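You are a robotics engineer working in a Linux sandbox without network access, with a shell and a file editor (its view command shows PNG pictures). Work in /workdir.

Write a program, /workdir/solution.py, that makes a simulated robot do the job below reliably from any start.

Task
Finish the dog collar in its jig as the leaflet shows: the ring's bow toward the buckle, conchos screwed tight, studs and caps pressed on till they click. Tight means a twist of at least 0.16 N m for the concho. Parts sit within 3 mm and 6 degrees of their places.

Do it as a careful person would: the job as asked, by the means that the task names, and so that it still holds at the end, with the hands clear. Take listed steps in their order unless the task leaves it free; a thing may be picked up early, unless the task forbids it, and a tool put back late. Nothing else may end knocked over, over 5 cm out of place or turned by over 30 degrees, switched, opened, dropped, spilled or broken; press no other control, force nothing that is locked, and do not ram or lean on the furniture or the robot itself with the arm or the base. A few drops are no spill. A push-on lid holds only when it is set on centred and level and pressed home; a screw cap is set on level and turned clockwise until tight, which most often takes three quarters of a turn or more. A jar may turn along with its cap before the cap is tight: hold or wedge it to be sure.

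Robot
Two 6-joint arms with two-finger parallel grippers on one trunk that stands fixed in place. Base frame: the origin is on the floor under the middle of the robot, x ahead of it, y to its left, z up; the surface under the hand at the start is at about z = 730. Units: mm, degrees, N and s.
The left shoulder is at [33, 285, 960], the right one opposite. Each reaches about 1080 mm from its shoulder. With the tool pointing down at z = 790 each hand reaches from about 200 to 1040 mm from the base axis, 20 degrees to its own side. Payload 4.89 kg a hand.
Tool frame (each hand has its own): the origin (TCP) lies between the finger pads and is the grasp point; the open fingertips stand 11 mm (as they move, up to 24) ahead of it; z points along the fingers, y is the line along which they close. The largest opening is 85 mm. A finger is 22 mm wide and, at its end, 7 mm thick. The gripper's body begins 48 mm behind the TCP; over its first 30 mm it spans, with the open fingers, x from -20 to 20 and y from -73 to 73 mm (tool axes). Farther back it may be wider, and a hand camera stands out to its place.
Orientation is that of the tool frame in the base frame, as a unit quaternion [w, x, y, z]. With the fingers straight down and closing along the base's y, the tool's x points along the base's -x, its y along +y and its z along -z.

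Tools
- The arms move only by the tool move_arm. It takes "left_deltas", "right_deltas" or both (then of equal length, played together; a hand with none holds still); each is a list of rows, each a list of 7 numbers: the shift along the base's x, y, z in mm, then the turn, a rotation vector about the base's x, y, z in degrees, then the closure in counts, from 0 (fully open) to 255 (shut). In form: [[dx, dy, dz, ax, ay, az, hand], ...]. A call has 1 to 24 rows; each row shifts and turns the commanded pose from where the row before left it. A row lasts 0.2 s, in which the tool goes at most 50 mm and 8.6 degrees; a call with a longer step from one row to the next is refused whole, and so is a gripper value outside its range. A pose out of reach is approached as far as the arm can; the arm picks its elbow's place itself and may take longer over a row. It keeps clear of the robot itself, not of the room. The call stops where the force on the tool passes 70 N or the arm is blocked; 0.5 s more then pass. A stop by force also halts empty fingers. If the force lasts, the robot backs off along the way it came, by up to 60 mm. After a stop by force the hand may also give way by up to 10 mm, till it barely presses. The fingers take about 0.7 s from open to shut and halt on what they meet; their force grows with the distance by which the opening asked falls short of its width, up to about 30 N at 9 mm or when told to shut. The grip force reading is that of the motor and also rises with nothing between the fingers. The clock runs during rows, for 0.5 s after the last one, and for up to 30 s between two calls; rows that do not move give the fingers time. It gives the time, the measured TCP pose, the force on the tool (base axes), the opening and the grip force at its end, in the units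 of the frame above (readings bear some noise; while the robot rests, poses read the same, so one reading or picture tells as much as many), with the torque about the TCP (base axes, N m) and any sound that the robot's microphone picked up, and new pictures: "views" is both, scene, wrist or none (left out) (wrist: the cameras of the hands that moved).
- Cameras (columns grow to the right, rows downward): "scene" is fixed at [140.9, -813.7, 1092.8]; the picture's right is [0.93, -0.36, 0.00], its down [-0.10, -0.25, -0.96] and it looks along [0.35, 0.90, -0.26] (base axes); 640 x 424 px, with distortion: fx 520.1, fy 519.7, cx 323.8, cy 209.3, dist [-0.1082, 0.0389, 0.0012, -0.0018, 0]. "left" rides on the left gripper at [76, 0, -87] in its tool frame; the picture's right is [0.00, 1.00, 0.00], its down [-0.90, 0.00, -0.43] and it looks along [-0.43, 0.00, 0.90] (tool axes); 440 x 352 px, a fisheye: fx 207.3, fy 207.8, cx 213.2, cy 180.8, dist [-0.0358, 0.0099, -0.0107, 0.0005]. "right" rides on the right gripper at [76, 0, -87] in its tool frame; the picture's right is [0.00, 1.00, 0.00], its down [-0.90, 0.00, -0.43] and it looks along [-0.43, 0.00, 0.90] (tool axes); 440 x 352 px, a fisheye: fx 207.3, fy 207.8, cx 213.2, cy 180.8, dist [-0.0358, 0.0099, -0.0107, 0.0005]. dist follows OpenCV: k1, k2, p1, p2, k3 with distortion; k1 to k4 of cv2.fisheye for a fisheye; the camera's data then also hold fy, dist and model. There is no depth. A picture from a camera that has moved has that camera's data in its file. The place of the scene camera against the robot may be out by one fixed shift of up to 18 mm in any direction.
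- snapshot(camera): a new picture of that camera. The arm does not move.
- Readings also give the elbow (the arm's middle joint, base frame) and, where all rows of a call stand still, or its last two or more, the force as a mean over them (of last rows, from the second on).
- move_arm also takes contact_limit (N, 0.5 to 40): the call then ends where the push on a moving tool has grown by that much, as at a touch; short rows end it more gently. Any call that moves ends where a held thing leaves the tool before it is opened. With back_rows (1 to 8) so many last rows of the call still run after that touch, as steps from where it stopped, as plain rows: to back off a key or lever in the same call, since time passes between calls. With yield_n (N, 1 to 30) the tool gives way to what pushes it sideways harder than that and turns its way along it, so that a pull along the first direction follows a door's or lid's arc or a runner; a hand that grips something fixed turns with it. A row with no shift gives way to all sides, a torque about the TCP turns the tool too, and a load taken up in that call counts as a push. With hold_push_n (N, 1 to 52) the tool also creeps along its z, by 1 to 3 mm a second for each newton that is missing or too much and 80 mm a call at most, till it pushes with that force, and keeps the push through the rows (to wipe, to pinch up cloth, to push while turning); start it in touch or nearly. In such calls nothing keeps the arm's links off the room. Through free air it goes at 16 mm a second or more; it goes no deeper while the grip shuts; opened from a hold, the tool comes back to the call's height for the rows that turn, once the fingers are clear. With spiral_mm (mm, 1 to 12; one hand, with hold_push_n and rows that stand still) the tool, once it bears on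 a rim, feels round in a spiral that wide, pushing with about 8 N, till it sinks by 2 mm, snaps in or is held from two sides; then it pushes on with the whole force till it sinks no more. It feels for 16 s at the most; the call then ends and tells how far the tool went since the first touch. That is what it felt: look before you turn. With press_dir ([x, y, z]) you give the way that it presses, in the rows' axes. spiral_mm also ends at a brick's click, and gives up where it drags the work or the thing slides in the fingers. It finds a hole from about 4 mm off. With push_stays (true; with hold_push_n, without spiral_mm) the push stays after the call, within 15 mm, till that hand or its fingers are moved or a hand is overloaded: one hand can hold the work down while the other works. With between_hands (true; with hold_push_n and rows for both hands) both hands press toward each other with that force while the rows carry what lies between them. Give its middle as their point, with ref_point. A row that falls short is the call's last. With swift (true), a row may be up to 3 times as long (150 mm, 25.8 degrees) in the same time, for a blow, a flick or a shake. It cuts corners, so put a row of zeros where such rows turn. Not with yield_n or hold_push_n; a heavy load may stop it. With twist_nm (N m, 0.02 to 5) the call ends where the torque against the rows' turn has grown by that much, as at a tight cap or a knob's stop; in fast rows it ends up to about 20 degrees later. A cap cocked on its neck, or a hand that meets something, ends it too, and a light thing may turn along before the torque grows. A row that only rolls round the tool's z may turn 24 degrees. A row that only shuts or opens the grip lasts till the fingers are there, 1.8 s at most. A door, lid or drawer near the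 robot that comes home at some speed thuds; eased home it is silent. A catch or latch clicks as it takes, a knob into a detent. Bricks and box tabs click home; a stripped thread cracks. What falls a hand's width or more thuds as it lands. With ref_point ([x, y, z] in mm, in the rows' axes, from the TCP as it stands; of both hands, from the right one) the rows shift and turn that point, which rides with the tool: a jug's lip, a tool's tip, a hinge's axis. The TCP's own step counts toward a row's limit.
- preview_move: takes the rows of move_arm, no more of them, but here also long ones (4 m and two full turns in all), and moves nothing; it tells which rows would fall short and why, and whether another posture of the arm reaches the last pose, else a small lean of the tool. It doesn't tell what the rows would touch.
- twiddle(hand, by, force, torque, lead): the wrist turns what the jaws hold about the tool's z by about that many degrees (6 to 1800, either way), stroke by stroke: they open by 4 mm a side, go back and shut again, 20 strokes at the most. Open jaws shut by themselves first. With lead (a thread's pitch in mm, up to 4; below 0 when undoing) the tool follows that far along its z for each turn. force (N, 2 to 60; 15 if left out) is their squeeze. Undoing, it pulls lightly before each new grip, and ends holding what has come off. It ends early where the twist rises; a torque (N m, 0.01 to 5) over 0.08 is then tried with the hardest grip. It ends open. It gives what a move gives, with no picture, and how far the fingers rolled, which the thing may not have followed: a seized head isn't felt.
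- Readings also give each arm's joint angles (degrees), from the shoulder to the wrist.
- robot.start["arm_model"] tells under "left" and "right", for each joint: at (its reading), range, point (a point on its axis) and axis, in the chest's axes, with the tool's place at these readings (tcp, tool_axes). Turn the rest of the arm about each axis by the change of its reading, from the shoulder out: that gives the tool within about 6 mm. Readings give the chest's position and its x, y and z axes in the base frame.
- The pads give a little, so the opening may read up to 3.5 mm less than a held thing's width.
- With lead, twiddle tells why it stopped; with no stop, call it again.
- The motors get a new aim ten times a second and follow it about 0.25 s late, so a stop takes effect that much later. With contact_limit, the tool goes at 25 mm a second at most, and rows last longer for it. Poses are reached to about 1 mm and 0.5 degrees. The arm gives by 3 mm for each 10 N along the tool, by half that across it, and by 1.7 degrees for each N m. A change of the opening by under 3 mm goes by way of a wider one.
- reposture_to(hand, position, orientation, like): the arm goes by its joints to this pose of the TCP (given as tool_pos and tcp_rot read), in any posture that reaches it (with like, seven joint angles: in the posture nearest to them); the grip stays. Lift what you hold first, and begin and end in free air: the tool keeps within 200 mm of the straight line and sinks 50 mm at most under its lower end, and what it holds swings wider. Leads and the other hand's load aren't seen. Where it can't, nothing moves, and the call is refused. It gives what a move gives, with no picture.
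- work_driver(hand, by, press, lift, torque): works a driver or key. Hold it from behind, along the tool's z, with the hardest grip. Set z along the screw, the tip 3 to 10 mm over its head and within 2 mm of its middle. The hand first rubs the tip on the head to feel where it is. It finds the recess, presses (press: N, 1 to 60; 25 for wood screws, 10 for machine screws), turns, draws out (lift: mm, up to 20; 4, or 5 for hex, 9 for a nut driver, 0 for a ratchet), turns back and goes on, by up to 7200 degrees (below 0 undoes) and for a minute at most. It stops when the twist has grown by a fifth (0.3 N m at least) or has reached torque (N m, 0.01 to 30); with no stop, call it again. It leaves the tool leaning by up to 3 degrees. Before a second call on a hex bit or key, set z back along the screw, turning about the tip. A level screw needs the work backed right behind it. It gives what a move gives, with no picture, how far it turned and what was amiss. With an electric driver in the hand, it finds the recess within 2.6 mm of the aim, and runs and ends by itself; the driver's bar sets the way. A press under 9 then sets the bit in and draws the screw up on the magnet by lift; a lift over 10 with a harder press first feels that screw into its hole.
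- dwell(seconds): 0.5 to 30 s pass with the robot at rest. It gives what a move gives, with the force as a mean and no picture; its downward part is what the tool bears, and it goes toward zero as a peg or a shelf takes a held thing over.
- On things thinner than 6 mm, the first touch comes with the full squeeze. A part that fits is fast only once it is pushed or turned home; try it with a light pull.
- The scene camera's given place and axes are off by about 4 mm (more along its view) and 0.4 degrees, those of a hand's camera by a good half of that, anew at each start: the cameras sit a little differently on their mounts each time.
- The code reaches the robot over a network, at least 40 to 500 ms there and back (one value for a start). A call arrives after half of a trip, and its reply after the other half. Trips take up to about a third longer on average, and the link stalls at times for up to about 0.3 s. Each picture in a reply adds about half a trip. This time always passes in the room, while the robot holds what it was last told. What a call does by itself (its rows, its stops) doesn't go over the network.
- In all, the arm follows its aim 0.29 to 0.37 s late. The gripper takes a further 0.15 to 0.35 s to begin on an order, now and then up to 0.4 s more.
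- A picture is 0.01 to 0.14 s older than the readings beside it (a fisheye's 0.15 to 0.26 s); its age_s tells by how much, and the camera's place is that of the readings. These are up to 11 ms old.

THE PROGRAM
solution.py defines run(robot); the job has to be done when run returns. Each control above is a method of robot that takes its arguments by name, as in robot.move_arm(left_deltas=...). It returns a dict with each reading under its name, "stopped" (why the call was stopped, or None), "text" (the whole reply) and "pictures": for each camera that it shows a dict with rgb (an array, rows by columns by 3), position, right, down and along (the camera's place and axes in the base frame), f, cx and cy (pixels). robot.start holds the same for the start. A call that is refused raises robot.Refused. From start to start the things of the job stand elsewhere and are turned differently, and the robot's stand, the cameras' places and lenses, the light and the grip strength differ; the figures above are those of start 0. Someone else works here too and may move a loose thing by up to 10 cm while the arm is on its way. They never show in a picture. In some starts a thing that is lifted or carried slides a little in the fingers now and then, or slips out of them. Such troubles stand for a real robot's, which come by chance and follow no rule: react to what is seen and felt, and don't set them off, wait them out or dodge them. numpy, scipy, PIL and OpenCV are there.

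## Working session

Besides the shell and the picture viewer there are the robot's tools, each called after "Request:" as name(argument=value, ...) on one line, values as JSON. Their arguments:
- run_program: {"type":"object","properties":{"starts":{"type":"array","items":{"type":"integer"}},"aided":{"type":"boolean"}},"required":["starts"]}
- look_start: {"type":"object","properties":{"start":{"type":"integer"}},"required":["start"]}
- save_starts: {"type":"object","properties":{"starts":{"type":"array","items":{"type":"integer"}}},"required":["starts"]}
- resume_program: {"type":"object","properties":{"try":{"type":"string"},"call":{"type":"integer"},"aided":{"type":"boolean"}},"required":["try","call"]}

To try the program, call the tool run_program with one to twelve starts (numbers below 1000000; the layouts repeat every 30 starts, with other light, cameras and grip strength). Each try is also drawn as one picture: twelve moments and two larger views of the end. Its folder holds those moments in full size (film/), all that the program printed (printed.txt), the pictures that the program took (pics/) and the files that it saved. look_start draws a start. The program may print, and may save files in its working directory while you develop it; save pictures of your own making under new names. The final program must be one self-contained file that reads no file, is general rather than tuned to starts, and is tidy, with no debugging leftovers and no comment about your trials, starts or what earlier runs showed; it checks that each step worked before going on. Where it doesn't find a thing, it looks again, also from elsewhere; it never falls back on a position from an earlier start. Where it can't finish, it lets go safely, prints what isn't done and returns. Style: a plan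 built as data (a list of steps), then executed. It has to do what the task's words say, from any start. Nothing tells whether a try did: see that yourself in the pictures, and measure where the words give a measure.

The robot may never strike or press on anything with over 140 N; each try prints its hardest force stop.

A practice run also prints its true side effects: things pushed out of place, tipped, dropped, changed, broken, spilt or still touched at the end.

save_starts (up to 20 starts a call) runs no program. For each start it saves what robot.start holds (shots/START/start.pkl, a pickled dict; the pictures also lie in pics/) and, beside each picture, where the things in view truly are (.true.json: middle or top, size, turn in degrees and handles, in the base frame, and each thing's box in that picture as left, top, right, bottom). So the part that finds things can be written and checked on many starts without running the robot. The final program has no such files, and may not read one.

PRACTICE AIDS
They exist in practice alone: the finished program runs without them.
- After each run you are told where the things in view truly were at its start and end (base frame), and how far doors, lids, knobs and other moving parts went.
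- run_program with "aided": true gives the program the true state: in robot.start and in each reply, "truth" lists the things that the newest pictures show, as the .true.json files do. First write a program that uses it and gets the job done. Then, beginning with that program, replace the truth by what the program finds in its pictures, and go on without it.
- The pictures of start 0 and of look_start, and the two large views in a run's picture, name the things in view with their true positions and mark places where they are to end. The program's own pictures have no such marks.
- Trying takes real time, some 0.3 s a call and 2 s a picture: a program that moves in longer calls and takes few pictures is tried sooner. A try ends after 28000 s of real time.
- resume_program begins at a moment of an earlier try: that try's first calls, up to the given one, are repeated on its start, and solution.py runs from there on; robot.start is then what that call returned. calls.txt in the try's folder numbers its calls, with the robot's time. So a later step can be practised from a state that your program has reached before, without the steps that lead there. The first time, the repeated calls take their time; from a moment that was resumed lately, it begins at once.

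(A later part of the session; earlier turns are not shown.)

```bash
cd /workdir; ls; ls dev dev/src runs; wc -l dev/src/*.py dev/tail.py; cat dev/build.sh; cat dev/tail.py; cat dev/lg.py
```

```text
dev
pics
runs
shots
solution.py
start0
dev:
S0.pkl
base.py
build.sh
c1.py
c2.py
c3.py
c4.py
c5.py
c6.py
cal.pkl
cal0L.npy
collect.py
collect2.py
data.py
exp.py
lg.py
sheet.py
src
t1.py
t2.py
t3.py
t4.py
t5.py
t6.py
t7.py
tail.py
v1.py
v2.py
v3.py
v4.py
v5.py
v6.py

dev/src:
05_head.py
10_geometry.py
15_kit.py
20_mat.py
30_parts.py
40_strap.py
50_hand.py
60_job.py

runs:
002_start1
004_start0
005_start0
006_start0
007_start0
008_start0
009_start0
009_start10
010_start0
011_start0
012_start0
013_start9
014_start9
015_start0
015_start21
015_start9
016_start31
016_start32
016_start33
016_start34
016_start35
016_start37
016_start40
016_start43
016_start44
016_start56
016_start58
016_start59
017_start43
018_start60
018_start69
018_start70
018_start74
   10 dev/src/05_head.py
  107 dev/src/10_geometry.py
   48 dev/src/15_kit.py
   82 dev/src/20_mat.py
   79 dev/src/30_parts.py
   37 dev/src/40_strap.py
  186 dev/src/50_hand.py
  329 dev/src/60_job.py
   55 dev/tail.py
  933 total
#!/bin/bash
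cd /workdir/dev
if [ "$1" = final ]; then cat src/*.py | grep -v '^ *note(' > ../solution.py; else cat src/*.py tail.py $1 > ../solution.py; fi
python3 -m py_compile ../solution.py && wc -l ../solution.py; rm -rf ../__pycache__


# ======== development only
import sys, time, traceback
_log = open('log.txt', 'w')
_npic = [0]
def _fmt(x):
    if isinstance(x, Pose): return '<%.2f %.2f %.2f h%.1f>' % (x.x, x.y, x.z, x.heading)
    if isinstance(x, Sighting): return '%s%s %.2f' % (x.kind.name, _fmt(x.pose), x.score)
    if isinstance(x, (float, np.floating)): return '%.2f' % x
    if isinstance(x, np.ndarray) and x.ndim == 0: return '%.2f' % x
    if isinstance(x, (list, tuple, np.ndarray)): return '[' + ' '.join(_fmt(v) for v in x) + ']'
    return str(x)
def note(*a):
    _log.write('  # ' + ' '.join(_fmt(x) for x in a) + '\n'); _log.flush()
class _Spy:
    def __init__(s, r): s._r = r; s.start = r.start; s.Refused = r.Refused; s.n = 0; s.shots = []
    def __getattr__(s, name):
        f = getattr(s._r, name)
        def call(**kw):
            r = f(**kw); s.n += 1
            who = [fr.name for fr in traceback.extract_stack()[:-1] if fr.name not in ('go', 'run', '_run', 'do', 'fit', '<module>', '<listcomp>')][-3:]
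            h = 'left' if 'left_deltas' in kw or kw.get('hand', kw.get('camera')) == 'left' else 'right'
            rows = kw.get(h + '_deltas')
            opt = {k: v for k, v in kw.items() if not k.endswith('deltas') and k not in ('position', 'orientation', 'like')}
            ex = {k: v for k, v in r.items() if k not in ('time_s', 'text', 'stopped', 'pictures', 'truth', 'chest position', 'chest axes') and not k.startswith(('left_', 'right_')) and 'joints allow' not in k}
            pic = ''
            for c, p in (r.get('pictures') or {}).items():
                pic = 'PIC%d' % len(s.shots); s.shots.append(('/'.join(who), c, p))
            if h + '_tool_pos' in r:
                w, x, y, z = r[h + '_tcp_rot']; e = Rotation.from_matrix(Rotation.from_quat([x, y, z, w]).as_matrix() @ DOWN.T).as_euler('zyx', degrees=True)
                _log.write('%d %.1f %s %s n%s %s p%s e%s j6 %.0f F%s T%s w%.1f %s %s %s\n' % (s.n, r['time_s'], h[0], '/'.join(who), len(rows) if rows else name, opt or '', r[h + '_tool_pos'], np.round(e, 1).tolist(), r[h + '_joint angles'][6],
                    r.get(h + '_mean force', r[h + '_ft_force']), r[h + '_torque'], r[h + '_gripper_width'], (r['stopped'] or '')[:100], ex or '', pic))
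                _log.flush()
            return r
        return call
def _spy(name):
    f = globals()[name]
    def g(*a, **k):
        r = f(*a, **k); note(name, r); return r
    globals()[name] = g
for _n in ('calibrate', 'find_strap', 'fit_strap', 'pinpoint'): _spy(_n)
_pi = Job.parts_in
def _parts_in(self, views):
    r = _pi(self, views); note('parts', len(r), r); return r
Job.parts_in = _parts_in
_run = run
def run(robot):
    import pickle
    spy = _Spy(robot)
    try: _run(spy)
    except Exception:
        _log.write(traceback.format_exc()); raise
    finally:
        _log.close(); pickle.dump(spy.shots, open('shots.pkl', 'wb'))
import sys,re
# lg.py run first last [regex]
L=open('/workdir/runs/%s/log.txt'%sys.argv[1]).read().split('\n')
a,b=int(sys.argv[2]),int(sys.argv[3]); n=0
for l in L:
    m=re.match(r'(\d+) ',l)
    if m: n=int(m.group(1))
    if not a<=n<=b: continue
    if len(sys.argv)>4 and not re.search(sys.argv[4],l): continue
    l=re.sub(r"_run_module_as_main/|_run_code/|look_down_at/|\{'views': 'wrist'\} |'stops so far': '[^']*'|[,']",'',l)
    l=re.sub(r'stopped in row (\d+) \(\w+ hand\): (.{0,28})[^{]*',r'STOP\1 \2 ',l).replace('the force on the tool change','F').replace('contact_limit: ','cl')
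    l=re.sub(r' T\[(\S+) (\S+) (\S+)\]',lambda m:m.group(0) if max(abs(float(x)) for x in m.groups())>.065 else '',l)
    l=re.sub(r' F\[(\S+) (\S+) (\S+)\]',lambda m:m.group(0) if max(abs(float(x)) for x in m.groups())>1.25 else '',l)
    print(re.sub(r' +',' ',l)[:220])
```

```bash
cd /workdir; cat dev/src/05_head.py dev/src/10_geometry.py dev/src/15_kit.py dev/src/20_mat.py
```

```text
from dataclasses import dataclass

import cv2
import numpy as np
from scipy.ndimage import gaussian_filter1d, map_coordinates, maximum_filter1d, minimum_filter1d
from scipy.optimize import least_squares, linear_sum_assignment
from scipy.spatial.transform import Rotation

MAT_TOP = 745.0
MAT_SIZE = np.array([700.0, 300.0])

# ---------------------------------------------------------------- geometry

DOWN = np.diag([-1.0, 1.0, -1.0])


def unit(angle):
    return np.array([np.cos(np.radians(angle)), np.sin(np.radians(angle))])


def wrap(angle, period=360.0):
    return (angle + period / 2) % period - period / 2


def blur(image, sigma):
    return cv2.GaussianBlur(image, (0, 0), sigma)


def span(low, high, step):
    return np.arange(low, high + step / 2, step)


def tool_axes(yaw, lean=0.0):
    """Fingers down, turned by yaw about the vertical and leaning about the tool's x."""
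    return Rotation.from_euler('xz', [lean, yaw], degrees=True).as_matrix() @ DOWN


@dataclass
class Pose:
    """A level frame: its origin and the heading of its first axis."""
    x: float
    y: float
    z: float
    heading: float = 0.0

    @property
    def xy(self):
        return np.array([self.x, self.y])

    def at(self, along=0.0, across=0.0, up=0.0):
        along, across, up = np.broadcast_arrays(along, across, up)
        c, s = unit(self.heading)
        return np.stack([self.x + c * along - s * across, self.y + s * along + c * across, self.z + up], -1)

    def local(self, points):
        c, s = unit(self.heading)
        dx, dy = points[..., 0] - self.x, points[..., 1] - self.y
        return c * dx + s * dy, c * dy - s * dx

    def moved(self, along=0.0, across=0.0, up=0.0, turn=0.0):
        return Pose(*self.at(along, across, up), self.heading + turn)


class View:
    """A picture of a hand's fisheye camera; mount is the camera's error (shift, turn) in its own axes.

    Colours are log ratios to green, counted from the mat's colour, so that light and cast drop out.
    """

    def __init__(self, picture, mount=np.zeros(6)):
        self.picture = picture
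        log = np.log(np.asarray(picture['rgb'], np.float32) + 6)
        self.light = log[..., 1]
        red, blue = log[..., 0] - self.light, log[..., 2] - self.light
        self.lit = (blur(log.max(-1), 1) > np.log(36)).astype(np.float32)
        green = (blur(red + blue, 1.5) < -0.2) & (blur(red, 1.5) < -0.1) & (self.light > np.log(45))
        tint = [np.median(c[green]) for c in (red, blue)] if green.sum() > 500 else [-0.27, -0.1]
        self.red, self.blue = red - np.float32(tint[0]), blue - np.float32(tint[1])
        self.mat = (np.hypot(blur(self.red, 1), blur(self.blue, 1)) < 0.1) * self.lit
        u, _, vt = np.linalg.svd(np.column_stack([picture['right'], picture['down'], picture['along']]))
        self.given_axes = u @ vt
        self.focal = np.array([picture['f'], picture['fy']])
        self.centre = np.array([picture['cx'], picture['cy']])
        self.set_mount(mount)

    def set_mount(self, mount):
        self.position = np.asarray(self.picture['position']) + self.given_axes @ mount[:3]
        self.axes = self.given_axes @ Rotation.from_rotvec(mount[3:6], degrees=True).as_matrix()

    def _bend(self, angle):
        k, a2 = self.picture['dist'], angle * angle
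        return 1 + a2 * (k[0] + a2 * (k[1] + a2 * (k[2] + a2 * k[3])))

    def project(self, points):
        p = (np.asarray(points) - self.position) @ self.axes
        radius = np.hypot(p[..., 0], p[..., 1]) + 1e-9
        angle = np.minimum(np.arctan2(radius, p[..., 2]), 1.4)
        return self.centre + self.focal * p[..., :2] * (angle * self._bend(angle) / radius)[..., None]

    def on_level(self, pixels, z):
        d = (np.asarray(pixels) - self.centre) / self.focal
        bent = np.hypot(d[..., 0], d[..., 1]) + 1e-9
        angle = bent
        for _ in range(6):
            angle = bent / self._bend(angle)
        rays = np.concatenate([d * (np.sin(angle) / bent)[..., None], np.cos(angle)[..., None]], -1) @ self.axes.T
        return self.position + rays * ((z - self.position[2]) / rays[..., 2])[..., None]

    def sample(self, image, points):
        pixels = self.project(points)
        return map_coordinates(image, [pixels[..., 1], pixels[..., 0]], order=1, cval=0.0)

    def from_above(self, image, pose, along, across):
        """The image laid out on the level of pose: one row for each across, one column for each along."""
        pixels = self.project(pose.at(along[None, :], across[:, None])).astype(np.float32)
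        return cv2.remap(image, pixels[..., 0], pixels[..., 1], cv2.INTER_LINEAR)


# ---------------------------------------------------------------- the kit
# Shapes are distances from a part's edge (below 0 inside), with the first axis toward the buckle.


def disc(radius):
    return lambda along, across: np.hypot(along, across) - radius


def keeper_shape(along, across):
    return np.hypot(np.maximum(np.abs(along) - 15.0, 0), across) - 10.0


def ring_shape(along, across):
    """The origin is the middle of the bar."""
    to_bow = np.abs(np.hypot(np.maximum(along - 16.3, 0), across) - 15.7)
    to_bar = np.hypot(along, np.maximum(np.abs(across) - 15.7, 0))
    return np.where(along > 0, np.minimum(to_bow, to_bar), to_bar) - 2.2


@dataclass(frozen=True)
class Kind:
    name: str
    shape: object
    period: int        # the least turn that leaves it looking the same; 0 for a round one
    colour: tuple      # red, blue, and how far from these it may look
    edge: float        # height of its visible edge over its underside
    width: float       # between the fingers
    middle: float = 0  # along it, from its origin


STEEL, RED, BRASS, TURQUOISE = (0.27, 0.07, 0.22), (1.05, 0.06, 0.42), (0.5, -0.6, 0.36), (-0.48, 0.15, 0.45)
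RING = Kind('ring', ring_shape, 360, STEEL, edge=2.2, width=35.8, middle=14.0)
KEEPER = Kind('keeper', keeper_shape, 180, RED, edge=3.0, width=20.0)
CAP = Kind('rivet cap', disc(6.0), 0, BRASS, edge=5.0, width=12.0)
ROSETTE = Kind('rosette', disc(17.0), 0, RED, edge=3.0, width=34.0)
CONCHO = Kind('concho', disc(13.0), 0, STEEL, edge=7.0, width=26.0)
CONE = Kind('cone', disc(6.5), 0, STEEL, edge=5.0, width=13.0)
STONE = Kind('stone', disc(6.0), 0, TURQUOISE, edge=5.5, width=14.0)
POST = Kind('post', disc(1.9), 0, STEEL, edge=0.0, width=3.8)
KINDS = (RING, KEEPER, CAP, ROSETTE, CONCHO, CONE, STONE)

PEDESTAL = 8.0         # over the mat
STRAP_TOP = 16.8       # over the mat
SEAM = 16.5            # from the strap's centre line
POSTS = {225.5: 7.5, 194.5: 7.5, 100: 8.5, 0: 8.5, -100: 8.5,  # place along the strap: height over it
         **{place: 4.2 for place in (164, 136, 64, 36, -36, -64, -136, -164)}}
JIG_SIZE = (628.0, 65.0)

# ---------------------------------------------------------------- the mat, and the cameras' mounts

GRID_PITCH = 25.0


def largest_box(mask, pose, along, across):
    """The rectangle round the largest patch of a mask: its pose (long side first), length and width."""
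    contours = cv2.findContours(mask.astype(np.uint8), cv2.RETR_EXTERNAL, cv2.CHAIN_APPROX_SIMPLE)[0]
    if not contours:
        return None, 0.0, 0.0
    (column, row), size, turn = cv2.minAreaRect(max(contours, key=cv2.contourArea))
    step = along[1] - along[0]
    turn = wrap(turn + (0 if size[0] > size[1] else 90), 180)
    return pose.moved(along[0] + column * step, across[0] + row * step, turn=turn), max(size) * step, min(size) * step


def find_mat(view, top):
    """The mat's rough pose and the half lengths of its sides, from a picture of the whole bench."""
    level, along, across = Pose(450, 0, top, 90), span(-700, 700, 2), span(-450, 350, 2)
    mask = (view.from_above(view.mat, level, along, across) > 0.5).astype(np.uint8)
    mask = cv2.morphologyEx(mask, cv2.MORPH_OPEN, np.ones((3, 3)))
    mat, length, width = largest_box(cv2.morphologyEx(mask, cv2.MORPH_CLOSE, np.ones((15, 15))), level, along, across)
    return mat if abs(length - MAT_SIZE[0]) < 40 and abs(width - MAT_SIZE[1]) < 30 else None


def grid_marks(view, mat):
    """Points on the mat's grid lines, as rows of pixel column, pixel row and the axis that the line crosses."""
    ridge = view.light - blur(view.light, 2.5)
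    clear = cv2.erode(view.mat, np.ones((5, 5)))
    marks = []
    for axis in (0, 1):
        frame = mat.moved(turn=90 * axis)
        middle = frame.local(view.position)
        half = MAT_SIZE / 2 - 18 if axis == 0 else MAT_SIZE[::-1] / 2 - 18
        along, across = (span(max(-h, m - 170), min(h, m + 170), step) for h, m, step in zip(half, middle, (0.25, 1.0)))
        if min(len(along), len(across)) < 20:
            continue
        strips = len(across) // 20
        flat = [view.from_above(image, frame, along, across[:strips * 20]).reshape(strips, 20, -1) for image in (ridge, clear)]
        profile, seen = gaussian_filter1d(flat[0].mean(1), 1.5), flat[1].min(1) > 0.9
        peak = (profile == maximum_filter1d(profile, 81)) & (profile > 0.008) & (minimum_filter1d(seen, 13, mode='constant') > 0)
        for strip, k in zip(*np.nonzero(peak)):
            before, top, after = profile[strip, k - 1:k + 2]
            place = along[k] + 0.125 * (before - after) / (before - 2 * top + after - 1e-9)
            marks.append([*view.project(frame.at(place, across[strip * 20] + 9.5)), axis])
    return np.array(marks).reshape(-1, 3)


def calibrate(views, mat):
    """The mount under which the grid looks the same in all the views, the mat's height, and the scatter left."""
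    marks = [grid_marks(view, mat) for view in views]
    if min(map(len, marks)) < 20:
        return None, None, np.inf
    axis = np.concatenate(marks)[:, 2].astype(int)

    def places(x):
        grid = Pose(mat.x, mat.y, x[6], x[7])
        for view in views:
            view.set_mount(x[:6])
        along, across = grid.local(np.concatenate([v.on_level(m[:, :2], grid.z) for v, m in zip(views, marks)]))
        return np.where(axis == 0, along, across)

    def misfit(x):
        return np.append(wrap(places(x) - x[8:10][axis], GRID_PITCH), [*x[:3] / 30, *x[3:6] / 3])

    def scatter(x):
        found = places(x)
        return np.append(found - (np.bincount(line, weight * found) / np.bincount(line, weight))[line], [*x[:3] / 30, *x[3:6] / 3])

    x = np.array([0, 0, 0, 0, 0, 0, mat.z, mat.heading, 0, 0])
    phase = np.exp(2j * np.pi * places(x) / GRID_PITCH)
    x[8:10] = [np.angle(phase[axis == a].sum()) * GRID_PITCH / (2 * np.pi) for a in (0, 1)]
    for scale in (3.0, 1.0):
        x = least_squares(misfit, x, loss='cauchy', f_scale=scale, xtol=1e-4).x
    line = np.unique(2 * np.round((places(x) - x[8:10][axis]) / GRID_PITCH) + axis, return_inverse=True)[1]
    error, x = misfit(x)[:-6], x[:8]
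    for scale in (1.0, 0.4, 0.3):
        weight = 1 / (1 + (error / scale) ** 2) ** 2
        x = least_squares(lambda x: scatter(x) * np.append(np.sqrt(weight), np.ones(6)), x).x
        error = scatter(x)[:-6]
    return x[:6], x[6], float(np.median(np.abs(error)))
```

```bash
cd /workdir; cat dev/src/30_parts.py dev/src/40_strap.py dev/src/50_hand.py
```

```text
# ---------------------------------------------------------------- finding parts


@dataclass
class Sighting:
    kind: Kind
    pose: Pose         # of its underside
    score: float

    @property
    def middle(self):
        return self.pose.at(self.kind.middle)[:2]


def likeness(view, colour):
    red, blue, reach = colour
    return np.clip(2 - 2 * np.hypot(blur(view.red, 0.6) - red, blur(view.blue, 0.6) - blue) / reach, 0, 1) * view.lit


def match(view, kind, area, half_length, half_width, least=0.4):
    """Parts of one kind that lie on the level of area and within it, best first, to about a millimetre."""
    reach = 40 if kind.period else int(kind.width / 2) + 8
    along, across = span(-half_length - reach, half_length + reach, 1), span(-half_width - reach, half_width + reach, 1)
    image = view.from_above(likeness(view, kind.colour), area.moved(up=kind.edge), along, across)
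    cells = np.stack(np.meshgrid(span(-reach, reach, 1), span(-reach, reach, 1)), -1)
    turns = np.arange(0, kind.period or 1, 6)
    scores = []
    for turn in turns:
        distance = kind.shape(*Pose(0, 0, 0, turn).local(cells))
        inside, around = distance < -0.5, (distance > 2.5) & (distance < 6)
        kernel = inside / inside.sum() - 2 * around / around.sum()
        scores.append(cv2.matchTemplate(image, kernel.astype(np.float32), cv2.TM_CCORR))
    best, turn = np.max(scores, 0), turns[np.argmax(scores, 0)]
    peaks = zip(*np.nonzero((best == cv2.dilate(best, np.ones((2 * int(kind.width * 0.4) + 1,) * 2))) & (best > least)))
    found = [Sighting(kind, area.moved(j - half_length, i - half_width, turn=turn[i, j]), best[i, j]) for i, j in peaks]
    return apart(found)


def apart(sightings):
    """The best sighting of each thing, best first."""
    kept = []
    for new in sorted(sightings, key=lambda s: -s.score):
        if all(np.linalg.norm(old.middle - new.middle) > (old.kind.width + new.kind.width) / 2 - 2 for old in kept):
            kept.append(new)
    return kept


def outline(shape, middle):
    """Points round a shape's outer edge and the normals there."""
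    rays = unit(np.arange(0, 360, 6.0) + 3).T
    middle = np.array([middle, 0.0])
    radii = span(0, 30, 0.05)
    inside = shape(*np.moveaxis(middle + rays[:, None] * radii[:, None], -1, 0)) < 0
    points = middle + rays * (inside * radii).max(1)[:, None]
    normals = np.stack([shape(*(points + d).T) - shape(*(points - d).T) for d in 0.1 * np.eye(2)], -1)
    return points, normals / np.linalg.norm(normals, axis=1)[:, None]


def fit_edge(view, kind, pose, reach=2.0):
    """Lay a shape on the nearest colour edges. Gives its pose, or None where the edges don't bear it out."""
    points, normals = outline(kind.shape, kind.middle)
    offsets = span(-reach, reach, 0.1)
    lever = (points[:, 0] * normals[:, 1] - points[:, 1] * normals[:, 0]) * np.radians(1) * bool(kind.period)
    effect = np.column_stack([normals, lever, np.ones(len(points))])
    for _ in range(3):
        lines = pose.at(*np.moveaxis(points[:, None] + normals[:, None] * offsets[:, None], -1, 0))
        slope = np.hypot(*(gaussian_filter1d(view.sample(c, lines), 4, order=1, mode='nearest') for c in (view.red, view.blue)))
        edges = offsets[slope.argmax(1)]
        fit = least_squares(lambda x: np.append(effect @ x - edges, 0.01 * x), np.zeros(4), loss='cauchy', f_scale=0.3)
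        pose = pose.moved(fit.x[0], fit.x[1], turn=fit.x[2])
    return pose if np.mean(np.abs(fit.fun[:-4]) < 0.5) > 0.55 and abs(fit.x[3]) < 1.3 else None


def pinpoint(view, sighting):
    """The exact pose of a part that lies right under the camera."""
    kind = sighting.kind
    pose = fit_edge(view, kind, sighting.pose.moved(up=kind.edge))
    return pose and pose.moved(up=-kind.edge)

# ---------------------------------------------------------------- finding the strap


def find_strap(view, mat):
    """The rough pose of the strap's top at its middle post, heading for the buckle, from a picture of the bench."""
    level = mat.moved(up=STRAP_TOP)
    along, across = (span(-half, half, 2) for half in MAT_SIZE / 2)
    red, blue = (view.from_above(c, level, along, across) for c in (view.red, view.blue))
    tan = cv2.morphologyEx(((red > 0.35) & (blue < -0.08)).astype(np.uint8), cv2.MORPH_CLOSE, np.ones((5, 5)))
    jig, length, width = largest_box(cv2.morphologyEx(tan, cv2.MORPH_OPEN, np.ones((5, 5))), level, along, across)
    if abs(length - JIG_SIZE[0]) > 25 or abs(width - JIG_SIZE[1]) > 20:
        return None
    steel = [view.from_above(view.blue, jig.moved(turn=turn), span(265, 305, 1), span(-22, 22, 1)).mean() for turn in (0, 180)]
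    return jig.moved(turn=180 * np.argmax(steel)).moved(-3.5)


def fit_strap(view, strap, place, posts):
    """The strap's exact pose at a place along it, by its seams and by those bare posts that are named."""
    pale = blur(view.red, 3) - blur(view.red, 0.6)
    spot = strap.moved(place)
    stretch = span(max(-55, -260 - place), min(55, 250 - place), 1)[:, None]
    shifts, turns = np.meshgrid(span(-14, 14, 0.25), span(-5, 5, 0.2))
    across = (shifts[..., None] + np.tan(np.radians(turns))[..., None] * stretch.T)[..., None] + [-SEAM, SEAM]
    seams = view.sample(pale, spot.at(stretch, across)).mean(2).min(2)
    best = np.unravel_index(seams.argmax(), seams.shape)
    spot = spot.moved(across=shifts[best], turn=turns[best])
    slides = span(-13, 13, 0.25)
    dots = np.min([view.sample(pale, spot.at(p - place + slides, 0, POSTS[p] - 1)) for p in posts], 0)
    if seams.max() < 0.025 or dots.max() < 0.05:
        return None
    spot = spot.moved(slides[dots.argmax()])
    tops = [fit_edge(view, POST, spot.moved(p - place, up=POSTS[p] - 1), reach=1.4) for p in posts]
    if not all(tops):
        return None
    errors = [np.subtract(spot.local(top.xy), [p - place, 0]) for p, top in zip(posts, tops)]
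    return spot.moved(*np.mean(errors, 0)).moved(-place)

# ---------------------------------------------------------------- arms

CAMERA_OUT = 76.0


class Trouble(Exception):
    """A step did not work out."""


class Slipped(Trouble):
    """The part left the fingers."""


def fingertip_reach(opening):
    """How far the fingertips stand ahead of the TCP."""
    return np.sqrt(57.5 ** 2 - (opening / 2 - 5.7) ** 2) - 33.17


def closure(opening):
    return float(np.interp(opening, [0, 8.1, 18, 28, 38.6, 48.8, 58.7, 72, 85], [255, 230, 200, 170, 140, 110, 80, 40, 0]))


class Hand:
    """One arm. Moves are queued as rows, which are steps from the commanded pose, so it keeps track of that."""

    def __init__(self, robot, name):
        self.robot, self.name = robot, name
        self.side = 1 if name == 'left' else -1
        self.reply = robot.start
        self.mount, self.mat_top = np.zeros(6), None
        self.flipped = False
        self.grip = closure(self.opening)
        self.holding = None
        self.heard = ''
        self.yaw = 0.0
        self.rows = []
        self._aim_at_reading()
        self.yaw_at_reading = self.yaw

    # readings

    def read(self, what):
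        return self.reply[f'{self.name}_{what}']

    @property
    def position(self):
        return np.array(self.read('tool_pos'), float)

    @property
    def axes(self):
        w, x, y, z = self.read('tcp_rot')
        return Rotation.from_quat([x, y, z, w]).as_matrix()

    @property
    def opening(self):
        return self.read('gripper_width')

    @property
    def force(self):
        return np.array(self.reply.get(f'{self.name}_mean force', self.read('ft_force')), float)

    @property
    def wrist_turn(self):
        """The last joint, counted the same way round as the yaw."""
        return self.side * self.read('joint angles')[6]

    def point(self, in_tool):
        return self.position + self.axes @ in_tool

    def _aim_at_reading(self):
        self.aim, self.aim_axes = self.position, self.axes
        self.yaw += wrap(np.degrees(np.arctan2(-self.axes[0, 1], self.axes[1, 1])) - self.yaw)
        self.lean = 0.0
        self.readings = 1

    # queueing

    def _row(self, position, axes):
        turn = Rotation.from_matrix(axes @ self.aim_axes.T).as_rotvec(degrees=True)
        self.rows.append([*map(float, position - self.aim), *map(float, turn), self.grip])
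        self.aim, self.aim_axes = position, axes

    def to(self, xy=None, z=None, yaw=None, lean=0.0, step=None):
        """A straight move: in even rows of the length step, or else eased, as the arm then ends nearer its aim."""
        start, yaw0, lean0 = self.aim, self.yaw, self.lean
        shift = np.array([*(start[:2] if xy is None else xy[:2]), start[2] if z is None else z]) - start
        self.yaw, self.lean = yaw0 if yaw is None else yaw, lean
        askew = Rotation.from_matrix(self.aim_axes @ tool_axes(yaw0, lean0).T).as_rotvec()
        angle = abs(self.yaw - yaw0) + abs(lean - lean0) + np.degrees(np.linalg.norm(askew))
        length = np.linalg.norm(shift)
        count = int(np.ceil(max(1, angle / 8.4, length / step if step else max(length / 25.5, np.sqrt(length / 2.2)))))
        for k in np.arange(1, count + 1) / count:
            gone = k if step else k ** 3 * (10 - 15 * k + 6 * k * k)
            axes = tool_axes(yaw0 + k * (self.yaw - yaw0), lean0 + k * (lean - lean0))
            self._row(start + gone * shift, Rotation.from_rotvec(askew * (1 - k)).as_matrix() @ axes)
        return self

    def roll(self, by, step=23.5):
        """A turn about the tool's own axis, anticlockwise as seen from above."""
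        count = int(np.ceil(abs(by) / step))
        for _ in range(count):
            self._row(self.aim, self.aim_axes @ Rotation.from_euler('z', -by / count, degrees=True).as_matrix())
        self.yaw += by
        return self

    def wait(self, rows=1):
        for _ in range(rows):
            self._row(self.aim, self.aim_axes)
        return self

    def jaws(self, opening):
        """The opening for the rows queued from here on."""
        self.grip = closure(opening)
        return self

    def within_range(self, yaw):
        """That yaw, give or take whole turns, which leaves the last joint farthest from its stops."""
        turn = self.wrist_turn + self.yaw - self.yaw_at_reading
        return self.yaw + wrap(turn + yaw - self.yaw) - turn

    # acting

    def go(self, **options):
        """Play the queued rows, the last call with these options. Tells whether one of the options stopped it."""
        rows, self.rows = self.rows, []
        while rows:
            first = len(rows) - 24 if 24 < len(rows) <= 48 else 24
            batch, rows = rows[:first], rows[first:]
            self.reply = self.robot.move_arm(**{f'{self.name}_deltas': batch}, **({} if rows else options))
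            self.heard += self.reply.get('heard') or ''
            if self.reply['stopped']:
                break
        strayed = np.linalg.norm(self.position - self.aim) > 5 + np.linalg.norm(self.force)
        if self.reply['stopped'] or strayed or 'hold_push_n' in options:
            self._aim_at_reading()
        elif np.linalg.norm(self.force) < 1.5:
            self.readings = min(self.readings + 1, 10)
            self.aim = self.aim + (self.position - self.aim) / self.readings
        self.yaw_at_reading = self.yaw
        if self.holding and self.opening < 0.6 * self.holding.kind.width:
            name, self.holding = self.holding.kind.name, None
            raise Slipped(f'the {name} slipped out of the fingers')
        if (self.reply['stopped'] or strayed) and (rows or not options.keys() - {'views'}):
            raise Trouble(f'the {self.name} arm did not get there: {self.reply["stopped"] or "out of reach"}')
        return bool(self.reply['stopped'])

    def look(self):
        """Play the queued rows and take a picture once the hand is at rest."""
        self.wait(2).go(views='wrist')
        picture = self.reply['pictures'].get(self.name) or self.robot.snapshot(camera=self.name)['pictures'][self.name]
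        return View(picture, self.mount)

    def settle(self, in_tool, xy, within):
        """Play the queued rows, then nudge the hand sideways until this point of the tool stands over xy."""
        self.wait().go()
        for _ in range(4):
            miss = xy - self.point(in_tool)[:2]
            if np.linalg.norm(miss) < within:
                break
            self.to(self.aim[:2] + 0.7 * miss).wait().go()

    # The wrist has two postures: the plain one reaches far, the flipped one reaches close to the arm's base.

    def wrists_for(self, xy, yaw):
        """The postures (flipped or not) in which the hand can both look down at a spot and work on it."""
        stands = np.array([xy, xy + CAMERA_OUT * unit(yaw)])
        own, other = (np.linalg.norm(stands - [60, 420 * side], axis=1) for side in (self.side, -self.side))
        reach = {False: (298, 870), True: (195, 560)}
        return [flipped for flipped, (near, far) in reach.items() if near < own.min() and own.max() < far and other.min() > 315]

    def set_wrist(self, flipped):
        if flipped == self.flipped:
            return
        spot, yaw = [440.0, 400.0 * self.side, 920.0], self.within_range(-90 * self.side)
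        self.to(z=max(self.aim[2], 850)).to(spot, spot[2], yaw).go()
        x, y, z, w = map(float, Rotation.from_matrix(tool_axes(yaw)).as_quat())
        like = [-17, 18, 0, 104, -58, -90, 73] if flipped else [-17, 0, 0, 130, 125, 90, -107]
        self.reply = self.robot.reposture_to(hand=self.name, position=spot, orientation=[w, x, y, z], like=like)
        self.flipped = self.read('joint angles')[5] < 0
        self._aim_at_reading()
        self.yaw_at_reading = self.yaw

    def park(self):
        self.set_wrist(False)
        self.to(z=1100).to([450, 480 * self.side]).go()
```

```bash
cd /workdir; cat dev/src/60_job.py
```

```text
# ---------------------------------------------------------------- the plan


@dataclass(frozen=True)
class Step:
    kind: Kind
    place: float       # along the strap, from its middle post toward the buckle
    posts: tuple       # the bare posts that show the place
    seat: float        # the part's underside over the strap, when it is home
    finish: str        # lay, press or screw
    tips: float        # the fingertips over the part's underside
    shift: float = 0   # the fingers' middle from the part's origin, toward the buckle

    def __str__(self):
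        return f'{self.kind.name} at {self.place:+g} mm'


RIVETS = (225.5, 194.5)
PLAN = [
    Step(RING, 210, RIVETS, 0.0, 'lay', tips=-0.5, shift=10),
    Step(KEEPER, 210, RIVETS, 0.0, 'lay', tips=3.5),
    Step(CAP, 225.5, (225.5,), 2.6, 'press', tips=2.2, shift=3.5),
    Step(CAP, 194.5, (194.5,), 2.6, 'press', tips=1.5, shift=-3.5),
    *[Step(ROSETTE, place, (place,), 0.0, 'lay', tips=-2.0) for place in (100, 0, -100)],
    *[Step(CONCHO, place, (place,), 3.0, 'screw', tips=1.0) for place in (100, 0, -100)],
    *[Step(CONE, place, (place,), 0.0, 'press', tips=1.3) for place in (164, 36, -36, -164)],
    *[Step(STONE, place, (place,), 0.0, 'press', tips=1.3) for place in (136, 64, -64, -136)],
]

# ---------------------------------------------------------------- doing it

TRAVEL = 70.0          # the TCP over the mat, between places and for close looks
TIGHT = 0.24           # N m; the task asks for 0.16


@dataclass
class Hold:
    kind: Kind
    origin: np.ndarray  # the middle of its underside in the tool's frame
    turn: float         # its heading less the hand's yaw


class Job:
    def __init__(self, robot):
        self.hands = [Hand(robot, 'left'), Hand(robot, 'right')]
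        self.hand = self.hands[0]
        self.mat = self.strap = None
        self.loose = []
        self.done = []

    # getting to know the bench

    def set_up(self):
        self.hands[1].park()
        self.hand.to(z=1100)
        overview = self.overview()
        views = self.calibrate()
        overview.set_mount(self.hand.mount)
        self.find_work(overview)
        self.loose = self.parts_in(views[:2])

    def overview(self):
        hand = self.hand
        for xy in ((420, 0), (470, 120), (470, -120), (520, 0)):
            view = hand.to(xy, 1050, hand.within_range(0)).look()
            if self.find_work(view):
                return view
        raise Trouble('the mat with the jig is not in sight')

    def find_work(self, view):
        mat = find_mat(view, self.hand.mat_top or MAT_TOP)
        strap = mat and find_strap(view, mat)
        if strap:
            self.mat, self.strap = mat, strap
        return bool(strap)

    def calibrate(self):
        """Find how the camera sits on the hand, and the mat's height, from views of the mat's grid."""
        hand, views = self.hand, []
        side = hand.side
        stands = [(15, 150, 115, 0, 0), (15, -150, 115, 0, 0), (-40, 30, 90, 90, 0),
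                  (-40, -60, 90, -90, 25), (-40, -60, 90, -90, -25), (-40, 0, TRAVEL, -90, 0)]
        for aside in (0, 40):
            for x, y, up, yaw, lean in stands:
                if abs(side * yaw - hand.yaw) > 60:
                    hand.to(z=hand.aim[2]).roll(side * yaw - hand.yaw)
                views.append(hand.to(self.mat.xy + [x, side * (y + aside)], self.mat.z + up, side * yaw, side * lean).look())
            mount, top, scatter = calibrate(views, self.mat)
            if scatter < 0.3:
                hand.mount, hand.mat_top = mount, top
                self.use_heights()
                return views
        raise Trouble(f'the {hand.name} camera could not be set up on the grid')

    def use_heights(self):
        rise = self.hand.mat_top - self.mat.z
        for pose in (self.mat, self.strap, *(part.pose for part in self.loose)):
            pose.z += rise

    def parts_in(self, views):
        found = []
        for view in views:
            area = self.mat.moved(np.clip(self.mat.local(view.position)[0], -170, 170), up=PEDESTAL)
            found += [part for kind in KINDS for part in match(view, kind, area, 195, 160, least=0.45)]
        return [part for part in apart(found) if not self.is_fitted(part)]

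    def is_fitted(self, part):
        along, across = self.strap.local(part.pose.xy)
        if along > 255 and abs(across) < 35:
            return True
        return any(np.hypot(along - step.place, across) < 12 + step.kind.middle for step in self.done)

    def survey(self):
        """Look the whole mat over again."""
        hand = self.hand
        hand.set_wrist(False)
        hand.to(z=self.mat.z + 115)
        views = [hand.to(self.mat.xy + [15, y * hand.side], yaw=hand.within_range(0)).look() for y in (150, -150)]
        self.loose = self.parts_in(views)

    # who does what

    def grip_yaw(self, hand, heading):
        """The fingers close across the heading, with the camera toward the hand's own side."""
        return -90 * hand.side + wrap(heading + 90 * hand.side, 180)

    def ways(self, part, step):
        """Each way of bringing a part to its place: cost, hand, and the wrist's posture at either end."""
        target = self.strap.moved(step.place)
        heading = part.pose.heading if step.kind.period else target.heading
        for hand in self.hands:
            yaw = self.grip_yaw(hand, heading)
            for first in hand.wrists_for(part.middle, yaw):
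                for then in hand.wrists_for(target.xy, yaw + wrap(target.heading - heading, step.kind.period or 180)):
                    cost = 3 * (hand is not self.hand) + (first != hand.flipped) + 20 * (first != then)
                    yield cost + np.sum((part.middle - target.xy) ** 2) / 1e6, hand, first, then

    def choose(self, step):
        """The part for this step and the way to bring it, such that the later ones of its kind go well too."""
        steps = [step] + [s for s in PLAN if s.kind is step.kind and s is not step and s not in self.done]
        parts = [part for part in self.loose if part.kind is step.kind][:len(steps)]
        best = [[min(self.ways(part, s), key=lambda way: way[0], default=(1e3,)) for part in parts] for s in steps[:len(parts)]]
        if not parts:
            raise Trouble(f'no loose {step.kind.name} is in sight')
        index = linear_sum_assignment([[way[0] for way in row] for row in best])[1][0]
        if len(best[0][index]) == 1:
            raise Trouble(f'the {step.kind.name} is out of reach')
        return parts[index], *best[0][index][1:]

    def take_over(self, hand):
        if hand is not self.hand:
            self.hand.park()
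            self.hand = hand
            hand.to(self.mat.xy + [15, 250 * hand.side], 1000)
            if hand.mat_top is None:
                self.calibrate()
            self.use_heights()

    def look_down_at(self, xy, yaw):
        """A picture from right over a spot, where its height makes no difference."""
        hand = self.hand
        yaw, level = hand.within_range(yaw), self.mat.z + TRAVEL
        if hand.aim[2] < level - 5:
            hand.to(z=level)
        if abs(yaw - hand.yaw) > 45:
            hand.roll(yaw - hand.yaw)
        return hand.to(xy + CAMERA_OUT * unit(yaw), level, yaw).look()

    # picking

    def locate(self, part):
        """The exact pose of a loose part, from right over it."""
        kind = part.kind
        for _ in range(3):
            yaw = self.grip_yaw(self.hand, part.pose.heading if kind.period else self.strap.heading)
            view = self.look_down_at(part.middle, yaw)
            near = match(view, kind, part.pose, 30, 30, least=0.5)
            if not near:
                break
            part.pose = near[0].pose
            pose = pinpoint(view, part)
            if pose and np.linalg.norm(part.middle - view.position[:2]) < 6:
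                part.pose = pose
                if not kind.period:
                    part.pose.heading = self.strap.heading
                return
        raise Trouble(f'the {kind.name} is not where it was seen')

    def pick(self, part, step):
        hand, kind = self.hand, step.kind
        hand.jaws(kind.width + 10)
        self.locate(part)
        yaw = hand.within_range(self.grip_yaw(hand, part.pose.heading))
        spot = part.pose.at(step.shift)[:2]
        view = hand.to(spot, yaw=yaw).look()
        seen = match(view, kind, part.pose, 16, 16, least=0.3)
        note('hover', [(s.score, *part.pose.local(s.pose.xy)) for s in seen[:2]])
        tips = np.array([0, 0, fingertip_reach(kind.width)])
        low = part.pose.z + step.tips + tips[2]
        hand.to(z=low + 16).settle(tips, spot, 0.8)
        if hand.to(z=low, step=3).wait().go(contact_limit=4):
            raise Trouble(f'the fingers met something on the way down to the {kind.name}')
        hand.settle(tips, spot, 0.7)
        hand.jaws(0).wait().go()
        if abs(hand.opening - kind.width + 1) > 2.5:
            raise Trouble(f'the fingers closed to {hand.opening:.1f} mm on the {kind.name}')
        origin = hand.axes.T @ (part.pose.at() - hand.position)
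        note('origin', origin)
        hand.holding = Hold(kind, origin * [1, 0, 1], 180 * round((part.pose.heading - yaw) / 180))
        self.loose.remove(part)
        hand.to(z=low + 12, step=4)

    # placing

    def locate_place(self, step, yaw):
        for attempt in range(3):
            view = self.look_down_at(self.strap.at(step.place)[:2], yaw)
            strap = fit_strap(view, self.strap, step.place, step.posts)
            if strap:
                self.strap = strap
                if np.linalg.norm(strap.at(step.place)[:2] - view.position[:2]) < 6:
                    return strap.moved(step.place)
        raise Trouble(f'the place for the {step} is not to be made out')

    def yaw_at_place(self, step):
        hand = self.hand
        if step.kind.period == 360:
            return hand.within_range(self.strap.heading - hand.holding.turn)
        return hand.within_range(self.grip_yaw(hand, self.strap.heading))

    def lower(self, height, force):
        """Down until the held part's underside is at this height or meets this force; gives the height it got to."""
        hand = self.hand
        hand.to(z=hand.aim[2] + height - hand.point(hand.holding.origin)[2], step=1.2).wait().go(contact_limit=force)
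        return hand.point(hand.holding.origin)[2]

    def set_on(self, step):
        """Bring the held part down over its post, feeling round for the hole if it lands on top."""
        hand, origin = self.hand, self.hand.holding.origin
        target = self.locate_place(step, self.yaw_at_place(step))
        yaw = self.yaw_at_place(step)
        top = target.z + POSTS[step.posts[0]]
        end = target.z + step.seat + (max(-step.tips, 0) + 0.5 if step.finish == 'lay' else -1.5)
        for miss in [(0, 0), (0, 0), *(1.4 * unit(a) for a in range(0, 360, 60)), *(2.8 * unit(a) for a in range(0, 360, 30))]:
            xy = target.at(*miss)[:2]
            above = np.array([*xy, top + 2.5]) - tool_axes(yaw) @ origin
            if hand.aim[2] < above[2]:
                hand.to(z=above[2])
            hand.to(above, yaw=yaw).to(z=above[2]).settle(origin, xy, 0.6)
            height = self.lower(end, 5)
            note('lowered', miss, height - target.z, target.local(hand.point(origin)))
            if height < top - 1.5:
                return target
        raise Trouble(f'the {step} does not go over its post')

    def press(self, step, target):
        hand = self.hand
        for force in (10, 8):
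            height = self.lower(target.z + step.seat - 8, force)
            if 'snap' in hand.heard:
                return
        raise Trouble(f'the {step} did not click')

    def screw(self, step, target):
        hand = self.hand
        tips = np.array([0, 0, fingertip_reach(step.kind.width)])
        for _ in range(7):
            self.release(step.kind)
            hand.to(target.xy, target.z + step.seat + 1.8 + tips[2]).roll(165 - hand.wrist_turn).settle(tips, target.xy, 0.6)
            hand.jaws(0).wait().go()
            if abs(hand.opening - step.kind.width + 0.5) > 2.5:
                raise Trouble(f'the fingers closed to {hand.opening:.1f} mm on the {step}')
            if hand.roll(-290).go(twist_nm=0.15):
                while hand.wrist_turn > -165:
                    twists = [hand.roll(-4).wait(2).go() or hand.read('torque')[2], hand.wait().go() or hand.read('torque')[2]]
                    if min(twists) > TIGHT:
                        return
        raise Trouble(f'the {step} does not get tight')

    def release(self, kind):
        self.hand.holding = None
        self.hand.jaws(kind.width + 8).wait().go()

    def check(self, step):
        """See from above that the part sits at its place."""
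        target = self.strap.moved(step.place, up=step.seat)
        view = self.look_down_at(target.at(step.kind.middle)[:2], self.grip_yaw(self.hand, target.heading))
        near = match(view, step.kind, target, 8, 8, least=0.1)
        pose = near and pinpoint(view, near[0])
        note('check', near and near[0].score, pose and (*target.local(pose.xy), wrap(pose.heading - target.heading, step.kind.period or 1)))

    def fit(self, step):
        part, hand, first, then = self.choose(step)
        self.take_over(hand)
        hand.set_wrist(first)
        self.pick(part, step)
        hand.set_wrist(then)
        hand.heard = ''
        target = self.set_on(step)
        if step.finish == 'press':
            self.press(step, target)
        if step.finish == 'screw':
            self.screw(step, target)
        self.release(step.kind)
        self.check(step)

    def do(self, step):
        for attempt in range(3):
            try:
                note('STEP', str(step))
                self.fit(step)
                self.done.append(step)
                return
            except Trouble as trouble:
                print(f'{step}: {trouble}')
                note('TROUBLE', str(trouble))
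                self.release(step.kind)
                self.hand.to(z=self.mat.z + TRAVEL).go()
                self.survey()


def run(robot):
    job = Job(robot)
    job.set_up()
    for step in PLAN:
        job.do(step)
    job.hand.to(z=920).go()
    print('not done:', [str(s) for s in PLAN if s not in job.done])
```

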